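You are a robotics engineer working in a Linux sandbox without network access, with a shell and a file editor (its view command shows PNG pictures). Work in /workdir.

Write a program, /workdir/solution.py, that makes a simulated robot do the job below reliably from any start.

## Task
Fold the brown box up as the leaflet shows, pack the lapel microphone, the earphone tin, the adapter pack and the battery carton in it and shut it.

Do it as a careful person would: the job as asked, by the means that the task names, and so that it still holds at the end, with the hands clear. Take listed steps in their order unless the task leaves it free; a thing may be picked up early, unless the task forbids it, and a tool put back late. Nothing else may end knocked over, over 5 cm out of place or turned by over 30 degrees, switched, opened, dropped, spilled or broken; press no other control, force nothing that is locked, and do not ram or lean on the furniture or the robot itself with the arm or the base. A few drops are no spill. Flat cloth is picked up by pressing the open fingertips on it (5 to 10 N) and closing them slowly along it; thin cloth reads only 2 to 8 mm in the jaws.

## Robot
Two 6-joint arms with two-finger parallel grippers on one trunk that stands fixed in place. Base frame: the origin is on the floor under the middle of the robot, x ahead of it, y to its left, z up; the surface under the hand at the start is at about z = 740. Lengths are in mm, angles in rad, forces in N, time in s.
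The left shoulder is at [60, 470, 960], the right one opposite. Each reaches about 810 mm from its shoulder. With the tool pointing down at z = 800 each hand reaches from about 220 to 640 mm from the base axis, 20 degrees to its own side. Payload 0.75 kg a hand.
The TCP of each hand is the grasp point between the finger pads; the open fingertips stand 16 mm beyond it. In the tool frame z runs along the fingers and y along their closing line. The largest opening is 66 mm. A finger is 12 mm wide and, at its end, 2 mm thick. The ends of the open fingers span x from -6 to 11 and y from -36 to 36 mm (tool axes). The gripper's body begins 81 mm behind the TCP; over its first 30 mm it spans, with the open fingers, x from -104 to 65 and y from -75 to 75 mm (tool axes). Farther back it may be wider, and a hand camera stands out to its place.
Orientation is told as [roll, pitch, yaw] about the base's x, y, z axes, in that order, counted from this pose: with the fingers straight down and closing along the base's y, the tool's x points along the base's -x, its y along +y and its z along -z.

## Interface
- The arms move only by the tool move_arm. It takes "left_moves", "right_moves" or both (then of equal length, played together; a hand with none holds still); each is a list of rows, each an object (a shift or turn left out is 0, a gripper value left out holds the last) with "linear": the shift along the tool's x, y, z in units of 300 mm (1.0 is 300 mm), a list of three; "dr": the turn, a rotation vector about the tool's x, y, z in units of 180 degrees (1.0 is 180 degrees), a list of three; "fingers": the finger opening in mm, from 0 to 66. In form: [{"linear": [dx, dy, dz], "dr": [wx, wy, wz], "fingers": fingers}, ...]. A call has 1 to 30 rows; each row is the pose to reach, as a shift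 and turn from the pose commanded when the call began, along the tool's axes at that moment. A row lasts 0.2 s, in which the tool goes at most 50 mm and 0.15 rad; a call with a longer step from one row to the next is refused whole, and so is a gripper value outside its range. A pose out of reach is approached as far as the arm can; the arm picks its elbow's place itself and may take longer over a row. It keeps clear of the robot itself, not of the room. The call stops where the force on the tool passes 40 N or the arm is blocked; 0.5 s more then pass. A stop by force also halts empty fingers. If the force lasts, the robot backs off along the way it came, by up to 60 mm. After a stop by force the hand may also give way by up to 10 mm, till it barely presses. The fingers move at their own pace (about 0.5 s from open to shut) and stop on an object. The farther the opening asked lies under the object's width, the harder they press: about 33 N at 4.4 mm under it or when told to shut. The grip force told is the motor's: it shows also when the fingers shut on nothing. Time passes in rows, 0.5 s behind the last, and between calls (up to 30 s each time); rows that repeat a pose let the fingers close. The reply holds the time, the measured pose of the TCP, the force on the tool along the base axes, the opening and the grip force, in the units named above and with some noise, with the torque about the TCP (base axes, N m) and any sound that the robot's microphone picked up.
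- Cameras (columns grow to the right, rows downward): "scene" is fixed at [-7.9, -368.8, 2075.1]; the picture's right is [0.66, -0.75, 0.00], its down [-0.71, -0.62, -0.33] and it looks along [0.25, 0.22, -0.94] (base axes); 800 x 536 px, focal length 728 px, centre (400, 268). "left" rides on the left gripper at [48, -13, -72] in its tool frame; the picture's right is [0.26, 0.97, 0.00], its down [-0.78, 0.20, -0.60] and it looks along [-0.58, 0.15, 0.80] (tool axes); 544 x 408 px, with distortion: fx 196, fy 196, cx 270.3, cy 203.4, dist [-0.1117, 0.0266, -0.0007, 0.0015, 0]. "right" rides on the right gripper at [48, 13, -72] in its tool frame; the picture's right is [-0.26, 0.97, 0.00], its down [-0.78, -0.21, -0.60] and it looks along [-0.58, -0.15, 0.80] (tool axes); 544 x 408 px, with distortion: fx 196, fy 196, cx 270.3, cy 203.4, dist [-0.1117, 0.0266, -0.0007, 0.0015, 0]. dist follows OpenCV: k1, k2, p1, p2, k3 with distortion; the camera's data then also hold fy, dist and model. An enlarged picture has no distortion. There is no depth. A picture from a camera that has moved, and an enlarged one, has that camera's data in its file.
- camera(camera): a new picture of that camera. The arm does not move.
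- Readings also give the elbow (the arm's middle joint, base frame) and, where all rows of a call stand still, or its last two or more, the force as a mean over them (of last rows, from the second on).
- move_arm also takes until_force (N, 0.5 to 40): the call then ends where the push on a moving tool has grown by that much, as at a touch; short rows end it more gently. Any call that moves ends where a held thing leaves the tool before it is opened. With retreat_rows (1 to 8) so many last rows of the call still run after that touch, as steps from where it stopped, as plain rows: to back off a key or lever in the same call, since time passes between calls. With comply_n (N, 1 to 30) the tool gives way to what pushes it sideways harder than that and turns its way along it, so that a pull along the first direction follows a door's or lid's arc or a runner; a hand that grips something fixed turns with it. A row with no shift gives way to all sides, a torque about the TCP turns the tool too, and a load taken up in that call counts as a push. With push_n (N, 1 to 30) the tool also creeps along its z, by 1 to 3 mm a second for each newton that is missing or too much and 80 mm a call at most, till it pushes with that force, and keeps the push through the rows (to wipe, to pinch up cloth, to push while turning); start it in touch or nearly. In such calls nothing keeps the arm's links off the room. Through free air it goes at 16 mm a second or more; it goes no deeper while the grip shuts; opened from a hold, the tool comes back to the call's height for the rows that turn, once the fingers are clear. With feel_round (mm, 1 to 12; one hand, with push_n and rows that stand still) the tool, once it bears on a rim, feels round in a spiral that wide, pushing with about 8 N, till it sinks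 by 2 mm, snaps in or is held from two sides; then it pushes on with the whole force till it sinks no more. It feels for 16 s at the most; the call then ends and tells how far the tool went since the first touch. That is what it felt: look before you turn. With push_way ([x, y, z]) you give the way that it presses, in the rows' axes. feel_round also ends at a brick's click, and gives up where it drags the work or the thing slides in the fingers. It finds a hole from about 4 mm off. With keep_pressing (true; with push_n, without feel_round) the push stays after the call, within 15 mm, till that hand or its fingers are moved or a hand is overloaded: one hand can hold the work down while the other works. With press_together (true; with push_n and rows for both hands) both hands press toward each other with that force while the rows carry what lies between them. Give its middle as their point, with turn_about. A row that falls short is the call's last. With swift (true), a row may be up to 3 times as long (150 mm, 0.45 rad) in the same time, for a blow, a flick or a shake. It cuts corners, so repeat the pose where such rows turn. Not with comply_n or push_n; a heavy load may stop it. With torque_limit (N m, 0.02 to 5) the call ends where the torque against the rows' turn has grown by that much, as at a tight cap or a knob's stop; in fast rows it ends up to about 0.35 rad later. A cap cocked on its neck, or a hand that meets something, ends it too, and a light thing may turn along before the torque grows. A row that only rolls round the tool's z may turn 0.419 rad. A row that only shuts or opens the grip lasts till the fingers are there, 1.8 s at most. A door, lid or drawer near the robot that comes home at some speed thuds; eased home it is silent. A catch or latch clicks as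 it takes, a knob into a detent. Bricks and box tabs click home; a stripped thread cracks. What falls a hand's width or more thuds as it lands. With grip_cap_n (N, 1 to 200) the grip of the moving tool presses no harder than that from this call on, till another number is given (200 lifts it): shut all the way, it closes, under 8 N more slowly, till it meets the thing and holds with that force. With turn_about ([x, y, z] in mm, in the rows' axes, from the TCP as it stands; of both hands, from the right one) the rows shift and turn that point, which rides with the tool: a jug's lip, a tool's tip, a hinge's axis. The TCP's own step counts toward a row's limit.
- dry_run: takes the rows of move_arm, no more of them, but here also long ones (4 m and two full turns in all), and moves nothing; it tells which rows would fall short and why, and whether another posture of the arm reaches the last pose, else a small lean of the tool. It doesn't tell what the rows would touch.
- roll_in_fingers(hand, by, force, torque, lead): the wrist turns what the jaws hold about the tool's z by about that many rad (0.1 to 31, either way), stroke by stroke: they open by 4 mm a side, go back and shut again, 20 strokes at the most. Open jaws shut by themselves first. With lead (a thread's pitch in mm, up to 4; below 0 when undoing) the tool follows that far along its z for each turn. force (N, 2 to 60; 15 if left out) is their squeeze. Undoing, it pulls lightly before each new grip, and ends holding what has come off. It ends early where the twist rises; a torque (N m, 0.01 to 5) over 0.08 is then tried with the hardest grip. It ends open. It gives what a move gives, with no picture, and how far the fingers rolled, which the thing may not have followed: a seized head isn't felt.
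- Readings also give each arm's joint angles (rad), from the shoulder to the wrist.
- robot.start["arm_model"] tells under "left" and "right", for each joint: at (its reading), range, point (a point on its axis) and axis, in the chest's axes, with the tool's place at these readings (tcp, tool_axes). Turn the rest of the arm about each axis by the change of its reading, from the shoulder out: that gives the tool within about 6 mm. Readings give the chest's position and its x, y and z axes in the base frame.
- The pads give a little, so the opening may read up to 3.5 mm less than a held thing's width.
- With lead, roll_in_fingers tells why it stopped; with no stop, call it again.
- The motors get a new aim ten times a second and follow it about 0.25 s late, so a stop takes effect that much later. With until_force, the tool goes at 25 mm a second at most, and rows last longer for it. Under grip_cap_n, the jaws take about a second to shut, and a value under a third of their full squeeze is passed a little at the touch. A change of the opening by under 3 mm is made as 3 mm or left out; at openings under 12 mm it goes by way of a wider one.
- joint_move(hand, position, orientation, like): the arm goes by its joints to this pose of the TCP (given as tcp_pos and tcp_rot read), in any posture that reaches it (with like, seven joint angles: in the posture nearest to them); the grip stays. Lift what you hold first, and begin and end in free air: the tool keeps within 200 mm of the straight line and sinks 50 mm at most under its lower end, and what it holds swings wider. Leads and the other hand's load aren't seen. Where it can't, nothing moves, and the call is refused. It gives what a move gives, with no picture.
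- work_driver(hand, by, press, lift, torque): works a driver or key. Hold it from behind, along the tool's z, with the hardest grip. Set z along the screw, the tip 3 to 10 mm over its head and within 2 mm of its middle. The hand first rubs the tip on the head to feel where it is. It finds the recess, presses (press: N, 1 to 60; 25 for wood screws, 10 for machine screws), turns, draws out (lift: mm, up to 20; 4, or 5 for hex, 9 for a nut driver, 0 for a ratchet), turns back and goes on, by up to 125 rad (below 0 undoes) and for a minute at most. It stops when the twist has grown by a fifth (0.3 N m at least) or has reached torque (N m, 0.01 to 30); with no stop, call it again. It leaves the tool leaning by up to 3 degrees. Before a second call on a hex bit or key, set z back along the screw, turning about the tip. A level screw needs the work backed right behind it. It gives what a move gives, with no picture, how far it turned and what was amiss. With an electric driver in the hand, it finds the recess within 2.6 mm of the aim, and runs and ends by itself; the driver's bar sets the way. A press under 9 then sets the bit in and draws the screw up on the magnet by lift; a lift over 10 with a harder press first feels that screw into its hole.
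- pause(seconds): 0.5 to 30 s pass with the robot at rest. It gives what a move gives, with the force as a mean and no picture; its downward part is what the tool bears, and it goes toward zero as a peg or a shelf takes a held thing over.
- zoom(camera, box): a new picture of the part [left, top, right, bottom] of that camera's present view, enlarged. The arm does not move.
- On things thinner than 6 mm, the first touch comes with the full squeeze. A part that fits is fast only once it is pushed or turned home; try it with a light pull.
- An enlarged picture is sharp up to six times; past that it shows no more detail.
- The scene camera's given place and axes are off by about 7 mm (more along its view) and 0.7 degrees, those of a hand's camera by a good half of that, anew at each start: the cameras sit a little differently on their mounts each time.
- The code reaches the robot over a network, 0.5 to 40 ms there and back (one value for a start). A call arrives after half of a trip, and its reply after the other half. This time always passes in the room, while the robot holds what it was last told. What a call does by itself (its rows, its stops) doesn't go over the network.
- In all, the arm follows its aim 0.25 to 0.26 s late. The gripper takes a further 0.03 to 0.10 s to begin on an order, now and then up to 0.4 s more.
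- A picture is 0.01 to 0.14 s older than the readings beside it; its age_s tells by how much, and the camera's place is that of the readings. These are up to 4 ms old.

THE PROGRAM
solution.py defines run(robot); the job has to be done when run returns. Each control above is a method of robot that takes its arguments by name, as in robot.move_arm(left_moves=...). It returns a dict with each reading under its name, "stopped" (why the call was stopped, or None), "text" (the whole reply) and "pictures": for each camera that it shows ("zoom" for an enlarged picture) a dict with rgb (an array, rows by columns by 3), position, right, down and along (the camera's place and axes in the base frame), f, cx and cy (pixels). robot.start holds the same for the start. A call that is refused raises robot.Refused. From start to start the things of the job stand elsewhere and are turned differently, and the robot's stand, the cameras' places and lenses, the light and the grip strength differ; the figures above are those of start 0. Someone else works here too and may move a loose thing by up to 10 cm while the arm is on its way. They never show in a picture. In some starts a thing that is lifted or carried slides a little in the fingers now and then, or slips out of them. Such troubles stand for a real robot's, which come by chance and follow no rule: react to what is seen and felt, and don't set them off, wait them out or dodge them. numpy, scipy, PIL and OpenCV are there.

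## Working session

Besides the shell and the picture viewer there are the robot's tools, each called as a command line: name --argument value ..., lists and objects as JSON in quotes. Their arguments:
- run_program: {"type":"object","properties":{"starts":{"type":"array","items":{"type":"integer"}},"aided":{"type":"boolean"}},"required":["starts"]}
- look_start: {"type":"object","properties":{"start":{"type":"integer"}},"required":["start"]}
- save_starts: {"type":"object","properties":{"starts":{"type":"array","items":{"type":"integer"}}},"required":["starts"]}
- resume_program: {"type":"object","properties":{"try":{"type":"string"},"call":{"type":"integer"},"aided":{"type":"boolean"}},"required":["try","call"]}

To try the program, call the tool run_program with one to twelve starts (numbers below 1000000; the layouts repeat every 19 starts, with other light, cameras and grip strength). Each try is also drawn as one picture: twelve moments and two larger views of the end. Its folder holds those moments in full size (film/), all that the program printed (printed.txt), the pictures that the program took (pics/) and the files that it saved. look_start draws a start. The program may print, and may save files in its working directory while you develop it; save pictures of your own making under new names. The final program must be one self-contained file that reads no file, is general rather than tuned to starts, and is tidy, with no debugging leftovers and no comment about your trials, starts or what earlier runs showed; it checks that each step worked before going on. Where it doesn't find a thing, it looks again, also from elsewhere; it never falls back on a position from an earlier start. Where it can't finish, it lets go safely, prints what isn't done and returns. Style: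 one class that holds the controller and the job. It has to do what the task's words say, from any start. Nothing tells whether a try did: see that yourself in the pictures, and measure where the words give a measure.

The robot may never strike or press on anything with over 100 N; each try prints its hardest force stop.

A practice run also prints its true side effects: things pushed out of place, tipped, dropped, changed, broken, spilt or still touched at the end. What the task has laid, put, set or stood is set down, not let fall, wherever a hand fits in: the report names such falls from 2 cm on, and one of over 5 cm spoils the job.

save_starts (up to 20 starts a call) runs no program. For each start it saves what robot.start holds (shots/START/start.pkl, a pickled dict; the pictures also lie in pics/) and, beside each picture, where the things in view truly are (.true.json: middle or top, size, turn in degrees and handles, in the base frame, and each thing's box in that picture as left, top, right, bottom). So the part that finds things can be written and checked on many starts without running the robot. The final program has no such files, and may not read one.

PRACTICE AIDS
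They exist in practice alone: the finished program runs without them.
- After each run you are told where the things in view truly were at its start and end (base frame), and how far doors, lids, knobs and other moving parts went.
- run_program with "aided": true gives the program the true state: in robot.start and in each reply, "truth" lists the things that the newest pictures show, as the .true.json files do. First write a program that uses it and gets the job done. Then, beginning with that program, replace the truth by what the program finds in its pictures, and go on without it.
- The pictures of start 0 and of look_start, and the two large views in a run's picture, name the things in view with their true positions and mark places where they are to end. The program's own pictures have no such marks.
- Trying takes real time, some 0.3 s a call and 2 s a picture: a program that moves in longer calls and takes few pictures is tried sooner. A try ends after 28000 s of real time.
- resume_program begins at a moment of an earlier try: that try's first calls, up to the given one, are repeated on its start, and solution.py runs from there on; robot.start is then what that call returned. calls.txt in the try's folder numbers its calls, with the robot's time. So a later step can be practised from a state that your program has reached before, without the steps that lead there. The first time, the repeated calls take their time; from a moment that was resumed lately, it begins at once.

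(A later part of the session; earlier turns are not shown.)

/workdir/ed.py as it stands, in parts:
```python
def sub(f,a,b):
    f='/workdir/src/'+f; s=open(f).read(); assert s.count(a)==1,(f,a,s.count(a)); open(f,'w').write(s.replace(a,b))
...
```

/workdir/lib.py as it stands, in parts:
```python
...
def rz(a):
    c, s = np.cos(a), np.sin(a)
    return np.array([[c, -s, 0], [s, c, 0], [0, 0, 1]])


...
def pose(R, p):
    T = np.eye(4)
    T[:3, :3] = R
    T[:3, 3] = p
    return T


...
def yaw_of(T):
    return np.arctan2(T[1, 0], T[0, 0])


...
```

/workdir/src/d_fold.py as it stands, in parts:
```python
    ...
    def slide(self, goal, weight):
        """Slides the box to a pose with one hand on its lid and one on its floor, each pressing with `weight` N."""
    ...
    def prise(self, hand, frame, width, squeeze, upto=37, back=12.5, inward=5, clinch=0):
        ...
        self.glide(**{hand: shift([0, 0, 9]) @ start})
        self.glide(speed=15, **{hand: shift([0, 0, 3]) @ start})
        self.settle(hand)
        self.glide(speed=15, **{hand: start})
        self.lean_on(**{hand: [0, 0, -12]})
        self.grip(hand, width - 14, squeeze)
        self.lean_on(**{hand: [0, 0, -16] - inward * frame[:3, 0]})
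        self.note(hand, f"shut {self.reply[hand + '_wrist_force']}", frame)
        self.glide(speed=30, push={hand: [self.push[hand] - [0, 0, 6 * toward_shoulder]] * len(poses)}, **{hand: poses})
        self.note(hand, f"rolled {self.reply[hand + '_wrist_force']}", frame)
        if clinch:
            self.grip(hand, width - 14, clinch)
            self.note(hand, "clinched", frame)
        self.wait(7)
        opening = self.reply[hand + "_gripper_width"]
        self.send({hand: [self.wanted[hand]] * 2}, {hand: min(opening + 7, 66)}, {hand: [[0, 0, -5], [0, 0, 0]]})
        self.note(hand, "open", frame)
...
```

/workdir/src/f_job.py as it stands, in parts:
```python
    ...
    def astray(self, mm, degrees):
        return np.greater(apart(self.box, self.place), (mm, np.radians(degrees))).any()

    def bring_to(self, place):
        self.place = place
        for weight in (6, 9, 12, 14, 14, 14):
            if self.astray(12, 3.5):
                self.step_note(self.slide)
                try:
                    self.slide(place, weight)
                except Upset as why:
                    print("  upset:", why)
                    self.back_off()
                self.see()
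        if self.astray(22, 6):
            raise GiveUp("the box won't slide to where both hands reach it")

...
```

```bash
cd /workdir && python3 - <<'Q'
from ed import *
sub('f_job.py','''        self.place = place
        for weight in (6, 9, 12, 14, 14, 14):
''','''        """Slides the box to a place, aiming the turn beyond it by what the fingertips may slip."""
        self.place = place
        for weight, beyond in ((7, 0.25), (10, 0.4), (13, 0.6), (14, 0.8), (14, 1), (14, 1)):
''')
sub('f_job.py','self.slide(place, weight)','self.slide(place @ pose(rz(-beyond * yaw_of(self.box)), 0), weight)')
sub('f_job.py','''        if self.astray(22, 6):
            raise GiveUp''','''        if self.astray(35, 10):
            raise GiveUp''')
sub('d_fold.py','''push={hand: [self.push[hand] - [0, 0, 6 * toward_shoulder]] * len(poses)}''','''push={hand: [self.push[hand] - [0, 0, 6 * toward_shoulder]] * (len(poses) - 1) + [self.push[hand]]}''')
Q
grep -E "^SEE (53|56)" runs/064_start123/out.txt | cut -c1-60; ./notes.sh 795 850 064_start123 | sed 's/{front.*}//' | cut -c1-150; grep -B6 -A1 "study" runs/064_start114/out.txt | cut -c1-100
```

```text
SEE 534 prise_rim_far_wing_14 [431. -58.] 0.2 {'front wall':
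SEE 560 prise_rim_far_wing_16 [431. -57.] 2.1 {'front wall':
 [800] r at battery carton [-148,-216,8] [-99,-211,9] e [-1 1 -1] w50 g0 box [0 -1] -0.1
 slip 803
 upset: stopped in row 5 (right hand): the held thing left the tool; the commanded pose is now the measured one
SEE 813 fetch_battery_carton [433. -54.] 1.2 {front wall: 89.5,wall top: 80.0,inner wall: 99.0,back wall: 37.5,flap: 62.0,near side: 90.0,near front e
 find 814 battery carton scene 0.1 [-119. -214.] 5
STEP fetch_battery_carton 814
 easiest right (0,0,1) 3.7
 find 816 battery carton hand 0.08 [-118. -214.] 6
 easiest right (0,0,1) 3.7
 [822] r at battery carton [-140,-217,10] [-91,-212,10] e [2 -2 0] w50 g0 box [0 -1] -0.1
 [830] r down [-50,49,12] [-18,49,12] e [2 2 5] w31 g22 box [0 -1] -0.1
SEE 834 fetch_battery_carton [433. -54.] 1.2 {front wall: 89.5,wall top: 80.0,inner wall: 99.0,back wall: 37.5,flap: 62.0,near side: 90.0,near front e
 find 835 battery carton scene 0.32 [-34. 47.] 0
 find 836 lapel microphone scene 0.06 [98. -206.] 6
STEP fetch_lapel_microphone 836
 easiest right (0,0,1) 5.6
 find 838 lapel microphone hand 0.11 [99. -205.] 6
 easiest right (0,0,1) 5.6
 [844] r at lapel microphone [69,-206,16] [135,-199,16] e [2 2 5] w66 g0 box [0 -1] -0.1
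  find 899 adapter pack scene 0.2 [-35. -27.] -179
  find 900 earphone tin scene 0.06 [33. 50.] 97
  find 901 battery carton scene 0.81 [-36.  43.] 178
  find 903 battery carton hand 0.87 [-36.  44.] 180
  find 905 battery carton hand 1.06 [-36.  43.] 180
  find 908 battery carton hand 1.66 [-47.  42.] 7 ('TRUE', [-36.0, 44.0, 12.0], 0)
  study battery carton 1.16 0.91 [[-1.0, 0.0, 0.0, -35.53], [-0.0, -1.0, 0.0, 44.43], [0.0, 0.0, 1.0
  find 911 lapel microphone scene 0.07 [ 36. -24.] 179
```

```bash
cd /workdir && cat mk.sh && cat e15.py && wc -l src/*.py && ls
```

```text
#!/bin/bash
cd /workdir; cat src/[a-c]_*.py $(ls src/[d-g]_*.py 2>/dev/null) src/dev.py $1 > solution.py; cat src/[a-c]_*.py $(ls src/[d-g]_*.py 2>/dev/null) src/dev.py > lib.py; python3 -m py_compile solution.py
def run(robot):
    b=begin(robot)
    try: b.job()
    except GiveUp as e:
        print('GIVEUP',e,b.robot.n); b.back_off()
   184 src/a_geom.py
   217 src/b_blank.py
   162 src/b_fit.py
    90 src/b_goods.py
   344 src/c_core.py
   368 src/d_fold.py
    92 src/dev.py
   132 src/e_goods.py
    98 src/e_lid.py
   210 src/f_job.py
  1897 total
__pycache__
an1.py
an10.py
an11.py
an12.py
an13.py
an14.py
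an15.py
an16.py
an17.py
an18.py
an2.py
an3.py
an4.py
an5.py
an6.py
an7.py
an8.py
an9.py
e1.py
e10.py
e11.py
e12.py
e13.py
e14.py
e15.py
e16.py
e17.py
e18.py
e19.py
e2.py
e20.py
e3.py
e4.py
e5.py
e6.py
e7.py
e8.py
e9.py
ed.py
last.sh
lib.py
lib0.py
mk.sh
mock.py
mockall.py
nb.sh
notes.sh
outs.sh
pics
rect.py
rs.sh
runs
rv.py
sheet.py
shots
solution.py
src
srch.py
start0
t1.py
tmp
vis0.py
vt0.py
vt1.py
vt2.py
vt3.py
vt4.py
vt5.py
vt6.py
vt7.py
vt8.py
```

```bash
cd /workdir && cat src/a_geom.py src/b_blank.py
```

```text
import re
from collections import namedtuple
from functools import cache, partial

import cv2
import numpy as np
from scipy.interpolate import interp1d
from scipy.ndimage import gaussian_filter, map_coordinates
from scipy.optimize import least_squares
from scipy.spatial.transform import Rotation

# ---------------------------------------------------------------- rigid motions

DOWN = np.diag([-1.0, 1.0, -1.0])


def rx(a):
    c, s = np.cos(a), np.sin(a)
    return np.array([[1, 0, 0], [0, c, -s], [0, s, c]])


def ry(a):
    c, s = np.cos(a), np.sin(a)
    return np.array([[c, 0, s], [0, 1, 0], [-s, 0, c]])


def rz(a):
    c, s = np.cos(a), np.sin(a)
    return np.array([[c, -s, 0], [s, c, 0], [0, 0, 1]])


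def rotvec(R):
    return Rotation.from_matrix(R).as_rotvec()


def rotmat(w):
    return cv2.Rodrigues(np.asarray(w, float))[0]


def pose(R, p):
    T = np.eye(4)
    T[:3, :3] = R
    T[:3, 3] = p
    return T


def shift(p):
    return pose(np.eye(3), p)


def inv(T):
    return pose(T[:3, :3].T, -T[:3, :3].T @ T[:3, 3])


def carry(T, points):
    return np.asarray(points, float) @ T[:3, :3].T + T[:3, 3]


def unit(v):
    v = np.asarray(v, float)
    return v / np.linalg.norm(v)


def blend(A, B, f):
    turn = rotvec(A[:3, :3].T @ B[:3, :3])
    return pose(A[:3, :3] @ rotmat(f * turn), A[:3, 3] + f * (B[:3, 3] - A[:3, 3]))


def apart(A, B):
    """Distance in mm and angle in rad between two poses."""
    return np.linalg.norm(A[:3, 3] - B[:3, 3]), np.linalg.norm(rotvec(A[:3, :3].T @ B[:3, :3]))


def nudged(T, x):
    """T shifted by x[:3] and turned by x[3:], a turn counting as mm at a lever of 200 mm."""
    return pose(rotmat(x[3:6] / 200) @ T[:3, :3], T[:3, 3] + x[:3])


def spread(values, along):
    """Values in between those of a list, at fractional indices."""
    return interp1d(np.arange(len(values)), np.asarray(values, float), axis=0)(along)


def yaw_of(T):
    return np.arctan2(T[1, 0], T[0, 0])


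# ---------------------------------------------------------------- the arms

HANDS = ("left", "right")
MIRROR = {"left": -1.0, "right": 1.0}
SHOULDER = {"left": np.array([60.0, 470.0, 960.0]), "right": np.array([60.0, -470.0, 960.0])}
UPPER_ARM, FOREARM, WRIST_TO_TCP = np.array([60.0, 0.0, 300.0]), 300.0, 199.7
JOINT_LOW = np.array([-3.05, -1.81, 0.04, -3.05, -1.83, -3.05])
JOINT_HIGH = np.array([3.05, 1.22, 3.10, 3.05, 2.19, 3.05])
TIP = shift([2.5, 0.0, 16.0])          # the middle between the fingertips, from the TCP
HALF_TIP = 5.7                         # half a fingertip's width
FINGER_RAKE = 6.0                      # degrees that a finger's inner face leans back
FINGER = np.array([[x * (HALF_TIP + 0.3 * s), y, -s] for s in np.arange(0, 60, 0.5)      # its edges, from its tip
                   for x in (-1, 1) for y in (0.105 * s, 2 + 0.443 * s)])
HAND = np.array([[x, s * y, z] for s in (-1, 1) for x, y, z in      # corners of the rail and the cameras, from the fingertips
                 [(-25, 76, -90), (20, 76, -90), (-25, 76, -115), (20, 76, -115), (-107, 25, -119), (-107, 25, -144),
                  (-65, 25, -162), (63, 25, -84), (63, 25, -109)]])
STAND = (180.0, 835.0)                 # x and z of the front top edge of the robot's own stand


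def links(hand, q):
    """Pose of the TCP, and a point on each joint's axis with that axis."""
    s, shoulder = MIRROR[hand], SHOULDER[hand]
    R1 = rz(s * q[0])
    elbow = shoulder + R1 @ ry(q[1]) @ UPPER_ARM
    R3 = R1 @ ry(q[1] + q[2])
    wrist = elbow + FOREARM * R3[:, 2]
    R4 = R3 @ rz(s * q[3])
    R6 = R4 @ ry(q[4]) @ rz(s * q[5])
    points = np.array([shoulder, shoulder, elbow, wrist, wrist, wrist])
    axes = np.array([[0, 0, s], R1[:, 1], R1[:, 1], s * R3[:, 2], R4[:, 1], s * R6[:, 2]])
    return pose(R6, wrist + WRIST_TO_TCP * R6[:, 2]), points, axes


def forward(hand, q):
    return links(hand, q)[0]


def inverse(hand, T):
    """Joint angles for a pose of the TCP (elbow up, wrist unflipped), or None out of reach."""
    s = MIRROR[hand]
    w = T[:3, 3] - WRIST_TO_TCP * T[:3, 2] - SHOULDER[hand]
    upper, crook = np.linalg.norm(UPPER_ARM), np.arctan2(UPPER_ARM[0], UPPER_ARM[2])
    c = (w @ w - upper ** 2 - FOREARM ** 2) / (2 * upper * FOREARM)
    if abs(c) > 1:
        return None
    bend, q1 = np.arccos(c), np.arctan2(w[1], w[0])
    lean = np.arctan2(np.hypot(w[0], w[1]), w[2]) - np.arctan2(FOREARM * np.sin(bend), upper + FOREARM * c)
    M = (rz(q1) @ ry(lean + bend)).T @ T[:3, :3]
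    return np.array([s * q1, lean - crook, bend + crook, s * np.arctan2(M[1, 2], M[0, 2]),
                     np.arccos(np.clip(M[2, 2], -1, 1)), s * np.arctan2(M[2, 1], -M[2, 0])])


def jacobian(hand, q):
    """How the fingertips' middle shifts (mm) with each joint (rad)."""
    T, points, axes = links(hand, q)
    return np.cross(axes, (T @ TIP)[:3, 3] - points).T


def lag(hand, q, way):
    """By how much the joints stay behind their aim, from friction (`way` says where each last
    turned, from -1 to 1) and from the arm's weight."""
    reach = np.linalg.norm((links(hand, q)[1][3] - SHOULDER[hand])[:2]) / 500
    friction = np.array([0.12, 0.2 + 0.66 * reach, 0.4, 0.15, 0.18, 0.17])
    return np.radians(way * friction - [0, 1.05 * reach - 0.55, 0, -0.35 * MIRROR[hand], 0.2, 0])


def ease(hand, tip):
    """How far a pose of the fingertips lies inside the arm's comfortable range; below 0 outside."""
    q = inverse(hand, tip @ inv(TIP))
    if q is None:
        return -30.0 - np.linalg.norm(carry(tip, [0, 0, -WRIST_TO_TCP - TIP[2, 3]]) - SHOULDER[hand]) / 100
    return np.degrees(min((q - JOINT_LOW).min() - 0.12, (JOINT_HIGH - q).min() - 0.12, q[2] - 0.75, q[4] - 0.26))


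def arm_shapes(hand, q):
    """Convex shapes, as lists of points, that hold the upper arm, the forearm and the hand."""
    T, (shoulder, _, elbow, wrist, *_), _ = links(hand, q)
    cube = 45 * (np.indices((2, 2, 2)).reshape(3, -1).T * 2 - 1)
    gripper = carry(T @ TIP, np.r_[1.1 * HAND, cube / [3, 1, 9]])
    return [np.r_[shoulder + 1.5 * cube, elbow + cube], np.r_[elbow + cube, wrist + cube], np.r_[wrist + cube, gripper]]


def aim(lean, heading, roll):
    """Tool axes: the fingers point `lean` degrees off straight down, toward `heading` (degrees
    from +x); with roll 0 they close along y and with roll 90 along x, before the lean."""
    h = np.radians(heading)
    return rotmat(np.radians(lean) * np.array([np.sin(h), -np.cos(h), 0])) @ rz(np.radians(roll)) @ DOWN


def hold(lean_x, lean_y, roll):
    """Tool axes: upright and rolled, then with the fingers leant toward +x and +y (degrees)."""
    z = unit([np.tan(np.radians(lean_x)), np.tan(np.radians(lean_y)), -1])
    level = rz(np.radians(roll))[:, 0]
    y = unit(np.cross(level, z))
    return np.column_stack([np.cross(y, z), y, z])


# ---------------------------------------------------------------- the blank
# Box frame: origin on the table under the middle of the floor panel, x across the blank and away
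# from the robot, y along it toward the lid, z up.

TABLE = 740.0
CARD = 2.8
HALF_OUTLINE = [(76, 355.5), (87.7, 314.8), (93, 314.8), (93, 308), (133.3, 292.2), (133.3, 192.4),
                (122.5, 171.6), (109, 155.3), (99.5, 149.5), (93, 147.6), (93, 141.7), (97, 141.7), (97, 89),
                (100, 89), (100, 145.2), (134.4, 145.2), (143.8, 126), (143.8, 88.8), (145.6, 88.8),
                (145.6, -88.6), (143.8, -88.6), (143.8, -127.2), (134, -147.2), (100, -147.2), (100, -141),
                (94.2, -141), (90.8, -193.3), (70, -193.3), (69, -196.3), (37.5, -196.3), (36.5, -193.3)]
OUTLINE = np.array(HALF_OUTLINE + [(-x, y) for x, y in HALF_OUTLINE[::-1]])


def mirrored(half):
    return half + [(-x, y) for x, y in half[::-1]]


# Each panel: the panel it hangs on, a point of its crease, the way from there to its free edge
# (degrees from +x) and its corners, all as they lie in the flat blank.
PANELS = {
    "floor": (None, (0, 0), 0, mirrored([(96.5, 91.6), (96.5, -91.6)])),
    "front wall": ("floor", (0, -91.6), -90, mirrored([(98, -91.6), (98, -140.5)])),
    "wall top": ("front wall", (0, -140.5), -90, mirrored([(94.2, -140.5), (94, -147.4)])),
    "inner wall": ("wall top", (0, -147.4), -90, mirrored([(94, -147.4), (90.8, -193.3)])),
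    "back wall": ("floor", (0, 91.6), 90, mirrored([(97, 140.5), (97, 91.6)])),
    "lid": ("back wall", (0, 140.5), 90, mirrored([(92.5, 314), (92.5, 140.5)])),
    "flap": ("lid", (0, 314), 90, mirrored([(76, 355.5), (88, 314)])),
}
ENDS = {"near": -1, "far": 1}
for end, s in ENDS.items():
    for name, parent, crease, way, corners in [
            ("side", "floor", (96.5, 0), 90 - 90 * s, [(145.6, 88.6), (145.6, -88.6), (96.5, -88.6), (96.5, 88.6)]),
            ("front ear", end + " side", (122, -88.3), -90, [(143.8, -88.3), (143.8, -127.2), (134, -147.2), (100, -147.2), (100, -88.3)]),
            ("back ear", end + " side", (122, 88.3), 90, [(134.4, 145.2), (143.8, 126), (143.8, 88.3), (100, 88.3), (100, 145.2)]),
            ("wing", "lid", (92, 227), 90 - 90 * s, [(133.3, 292.2), (133.3, 192.4), (122.5, 171.6), (109, 155.3), (99.5, 149.5), (92, 147.6), (92, 308.4)])]:
        PANELS[f"{end} {name}"] = (parent, (s * crease[0], crease[1]), way, [(s * x, y) for x, y in corners[::s]])


@cache
def crease_of(panel):
    """A crease's frame in the flat blank: x toward the free edge, y along the crease, z up."""
    _, point, way, _ = PANELS[panel]
    return pose(rz(np.radians(way)), [*point, CARD / 2])


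def width_of(panel):
    """From a panel's crease to its free edge."""
    return carry(inv(crease_of(panel)), [(x, y, 0) for x, y in PANELS[panel][3]])[:, 0].max()


def folded(angles):
    """For each panel, the motion from the flat blank to where these fold angles (degrees) put it."""
    motions = {"floor": np.eye(4)}
    for panel, (parent, *_) in PANELS.items():
        if parent:
            crease = crease_of(panel)
            motions[panel] = motions[parent] @ crease @ pose(ry(-np.radians(angles[panel])), 0) @ inv(crease)
    return motions


def outline_samples(step=5.0):
    """Points along the flat blank's rim (box frame) with their outward normals."""
    points, normals = [], []
    for a, b in zip(OUTLINE, np.roll(OUTLINE, -1, 0)):
        length = np.linalg.norm(b - a)
        in_slit = a[0] == b[0] and 96 < abs(a[0]) < 101
        if length > 10 and not in_slit:
            t = (b - a) / length
            for f in np.linspace(3, length - 3, max(int(length / step), 2)):
                points.append([*(a + t * f), 0.0])
                normals.append([-t[1], t[0], 0.0])
    return np.array(points), np.array(normals)


# ---------------------------------------------------------------- pictures


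def camera_pose(picture):
    u, _, vt = np.linalg.svd(np.column_stack([picture["right"], picture["down"], picture["along"]]))
    return pose(u @ vt, picture["position"])


def project(picture, camera, points):
    d = (points - camera[:3, 3]) @ camera[:3, :3]
    z = np.maximum(d[..., 2], 1e-3)
    x, y = d[..., 0] / z, d[..., 1] / z
    if "dist" in picture:
        k1, k2, p1, p2, k3 = picture["dist"]
        r = np.minimum(x * x + y * y, 9)
        g = 1 + r * (k1 + r * (k2 + r * k3))
        x, y = x * g + 2 * p1 * x * y + p2 * (r + 2 * x * x), y * g + p1 * (r + 2 * y * y) + 2 * p2 * x * y
    return np.stack([picture["cx"] + picture["f"] * x, picture["cy"] + picture.get("fy", picture["f"]) * y], -1)


def sample(image, pixels):
    return map_coordinates(image, [pixels[..., 1] - 0.5, pixels[..., 0] - 0.5], order=1, mode="nearest")


def from_above(picture, camera, frame, xs, ys):
    """The picture laid on the xy plane of `frame`: row i is xs[i], column j is ys[j]."""
    x, y = np.meshgrid(xs, ys, indexing="ij")
    px = project(picture, camera, carry(frame, np.stack([x, y, 0 * x], -1))).astype(np.float32) - 0.5
    return cv2.remap(picture["rgb"], px[..., 0], px[..., 1], cv2.INTER_LINEAR)


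def warmth(rgb):
    """Red against blue, whatever the brightness: about 0.3 on the card and 0 on the table."""
    a = rgb.astype(np.float32)
    return (a[..., 0] - a[..., 2]) / (a[..., 0] + a[..., 2] + 25)


def search_blank(picture, camera):
    """Coarse pose of the flat blank on the table, and how well it matches (1 is perfect)."""
    cell = 4.0
    xs, ys = np.arange(-100, 1100, cell), np.arange(-700, 800, cell)
    top = from_above(picture, camera, shift([0, 0, TABLE + CARD]), xs, ys)
    warm = warmth(top)
    lit = top.mean(2) > 45
    warm -= np.median(warm[lit & (abs(xs - 500) < 250)[:, None] & (abs(ys) < 450)[None]].clip(max=0.12))
    score = (np.clip((warm - 0.09) / 0.04, -1, 1) * np.where(lit, 1, 0.3)).astype(np.float32)
    best, mid = (-np.inf,), 100
    for yaw in np.radians(np.arange(-50, 51, 2)):
        shape = np.zeros((2 * mid + 1, 2 * mid + 1), np.uint8)
        cv2.fillPoly(shape, [np.round((OUTLINE @ rz(yaw)[:2, :2].T)[:, ::-1] / cell + mid).astype(np.int32)], 1)
        ring = cv2.dilate(shape, np.ones((9, 9), np.uint8)) - shape
        match = cv2.matchTemplate(score, (shape / shape.sum() - ring / ring.sum()).astype(np.float32), cv2.TM_CCORR)
        i, j = np.unravel_index(match.argmax(), match.shape)
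        best = max(best, (match[i, j] / 2, yaw, xs[i + mid], ys[j + mid]))
    return pose(rz(best[1]), [best[2], best[3], TABLE]), best[0]


def fit_rim(picture, camera, trust=0.01):
    """Refines a camera's pose in the box frame on the flat blank's rim; `trust` is how many pixels
    a shift of the camera by 1 mm counts. Gives the pose and its covariance, or None."""
    points, normals = outline_samples()
    rgb = picture["rgb"].astype(np.float32)
    brown, light = gaussian_filter(rgb[..., 0] - rgb[..., 2], 0.6), rgb.mean(2)
    height, width = light.shape
    x = np.zeros(6)
    for reach in (24, 16, 10, 6, 4, 3, 3):
        T = nudged(camera, x)
        facing = ((T[:3, 3] - points) * normals).sum(1) > 0
        rim = points + np.outer(np.where(facing, 0, CARD), [0, 0, 1])
        px = project(picture, T, rim)
        along = project(picture, T, rim + np.cross(normals, [0, 0, 1])) - px
        n = np.c_[-along[:, 1], along[:, 0]] / (np.linalg.norm(along, axis=1)[:, None] + 1e-9)
        n *= np.sign(((project(picture, T, rim + normals) - px) * n).sum(1))[:, None]
        steps = np.arange(-reach - 3, reach + 3.01, 0.5)
        line = px[:, None] + steps[None, :, None] * n[:, None]
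        b, lum = sample(brown, line), sample(light, line)
        fall = (b[:, :-4] - b[:, 4:])[:, 4:-4]
        i, k = np.arange(len(px)), np.clip(fall.argmax(1), 1, fall.shape[1] - 2)
        before, peak, after = fall[i, k - 1], fall[i, k], fall[i, k + 1]
        offset = steps[k + 6] + 0.5 * np.clip(0.5 * (before - after) / np.minimum(before - 2 * peak + after, -1e-6), -1, 1)
        ok = (px > 4).all(1) & (px < [width - 4, height - 4]).all(1) & ((rim - T[:3, 3]) @ T[:3, 2] > 20)
        ok &= (peak > 8) & (lum[i, k + 12] > 0.55 * lum[i, k]) & (b[i, k + 12] < b[i, k] - 0.2 * lum[i, k])
        if ok.sum() < 30:
            return None
        seen = (px + offset[:, None] * n)[ok]

        def misses(x):
            off = ((project(picture, nudged(camera, x), rim[ok]) - seen) * n[ok]).sum(1)
            return np.r_[off, np.tile(trust * x[:3] / 10, 100), 0.01 * x[3:]]

        fit = least_squares(misses, x, loss="cauchy", f_scale=max(reach / 8, 0.4))
        x = fit.x
    if (abs(fit.fun[:ok.sum()]) < 0.8).mean() < 0.75:
        return None
    return nudged(camera, x), 0.25 * np.linalg.inv(fit.jac.T @ fit.jac)


FINGER_ENDS = [np.array([[-2.8, s * 33.2, 16], [8.4, s * 33.2, 16], [8.4, s * 35, 16]]) for s in (1, -1)]


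def fingertip_bounds(pictures, mount):
    """For each open fingertip in a hand camera's view: some directions, and how far it reaches along them."""
    light = np.sort([p["rgb"].mean(2) for p in pictures], axis=0)[-2].astype(np.float32)
    fine = cv2.resize(light, None, fx=4, fy=4, interpolation=cv2.INTER_CUBIC)
    rows, columns = np.indices(fine.shape)
    bounds = []
    for end in FINGER_ENDS:
        middle = end.mean(0)
        tip, root = project(pictures[0], mount, np.array([middle, middle * [1, 1.1, 0]]))
        near = np.hypot(columns / 4 - tip[0], rows / 4 - tip[1]) < 30
        dark = near & (fine < np.percentile(fine[near], [4, 80]).mean())
        _, labels, stats, _ = cv2.connectedComponentsWithStats(dark.astype(np.uint8))
        finger = labels == 1 + stats[1:, cv2.CC_STAT_AREA].argmax()
        ways = np.array([rz(a)[:2, :2] @ unit(tip - root) for a in np.radians([-50, -25, 0, 25, 50])])
        bounds.append((ways, ((np.c_[columns[finger], rows[finger]] + 0.5) / 4 @ ways.T).max(0)))
    return bounds



def free_strip(picture, camera, box):
    """The table's edge in front of the flat blank and the foot of the leaflet's stand behind it, each as x at y = 0 and a slope."""
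    cell = 2.0
    xs, ys = np.arange(120, 900, cell), np.arange(-420, 420, cell)
    light = np.log(from_above(picture, camera, shift([0, 0, TABLE]), xs, ys).mean(2) + 12)
    blank = np.zeros(light.shape, np.uint8)
    corners = carry(box, np.c_[OUTLINE, 0 * OUTLINE[:, 0]])
    cv2.fillPoly(blank, [np.round((corners[:, 1::-1] - [ys[0], xs[0]]) / cell).astype(np.int32)], 1)
    rise = gaussian_filter(light, (1, 3), order=(1, 0)) * (cv2.dilate(blank, np.ones((7, 7), np.uint8)) == 0)

    def lines(image, starts, span, slopes):
        y = np.arange(*span, 6.0)
        x = starts[:, None, None] + np.outer(slopes, y)
        return map_coordinates(image, [(x - xs[0]) / cell, (0 * x + y - ys[0]) / cell], order=1)

    starts, slopes = np.arange(160, box[0, 3] - 60, cell), np.linspace(-0.06, 0.06, 25)
    i, j = divmod(lines(rise, starts, (-410, 410), slopes).mean(2).argmax(), len(slopes))
    edge = starts[i], slopes[j]
    starts, slopes = np.arange(box[0, 3] + 130, 820, cell), np.linspace(-0.36, 0.36, 73)
    strength = np.percentile(lines(abs(rise), starts, (-120, 170), slopes), 35, axis=2)
    first = np.argmax(strength.max(1) > 0.4 * strength.max())
    i, j = np.unravel_index(strength[first:first + 5].argmax(), (5, len(slopes)))
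    return edge, (starts[first + i], slopes[j])
```

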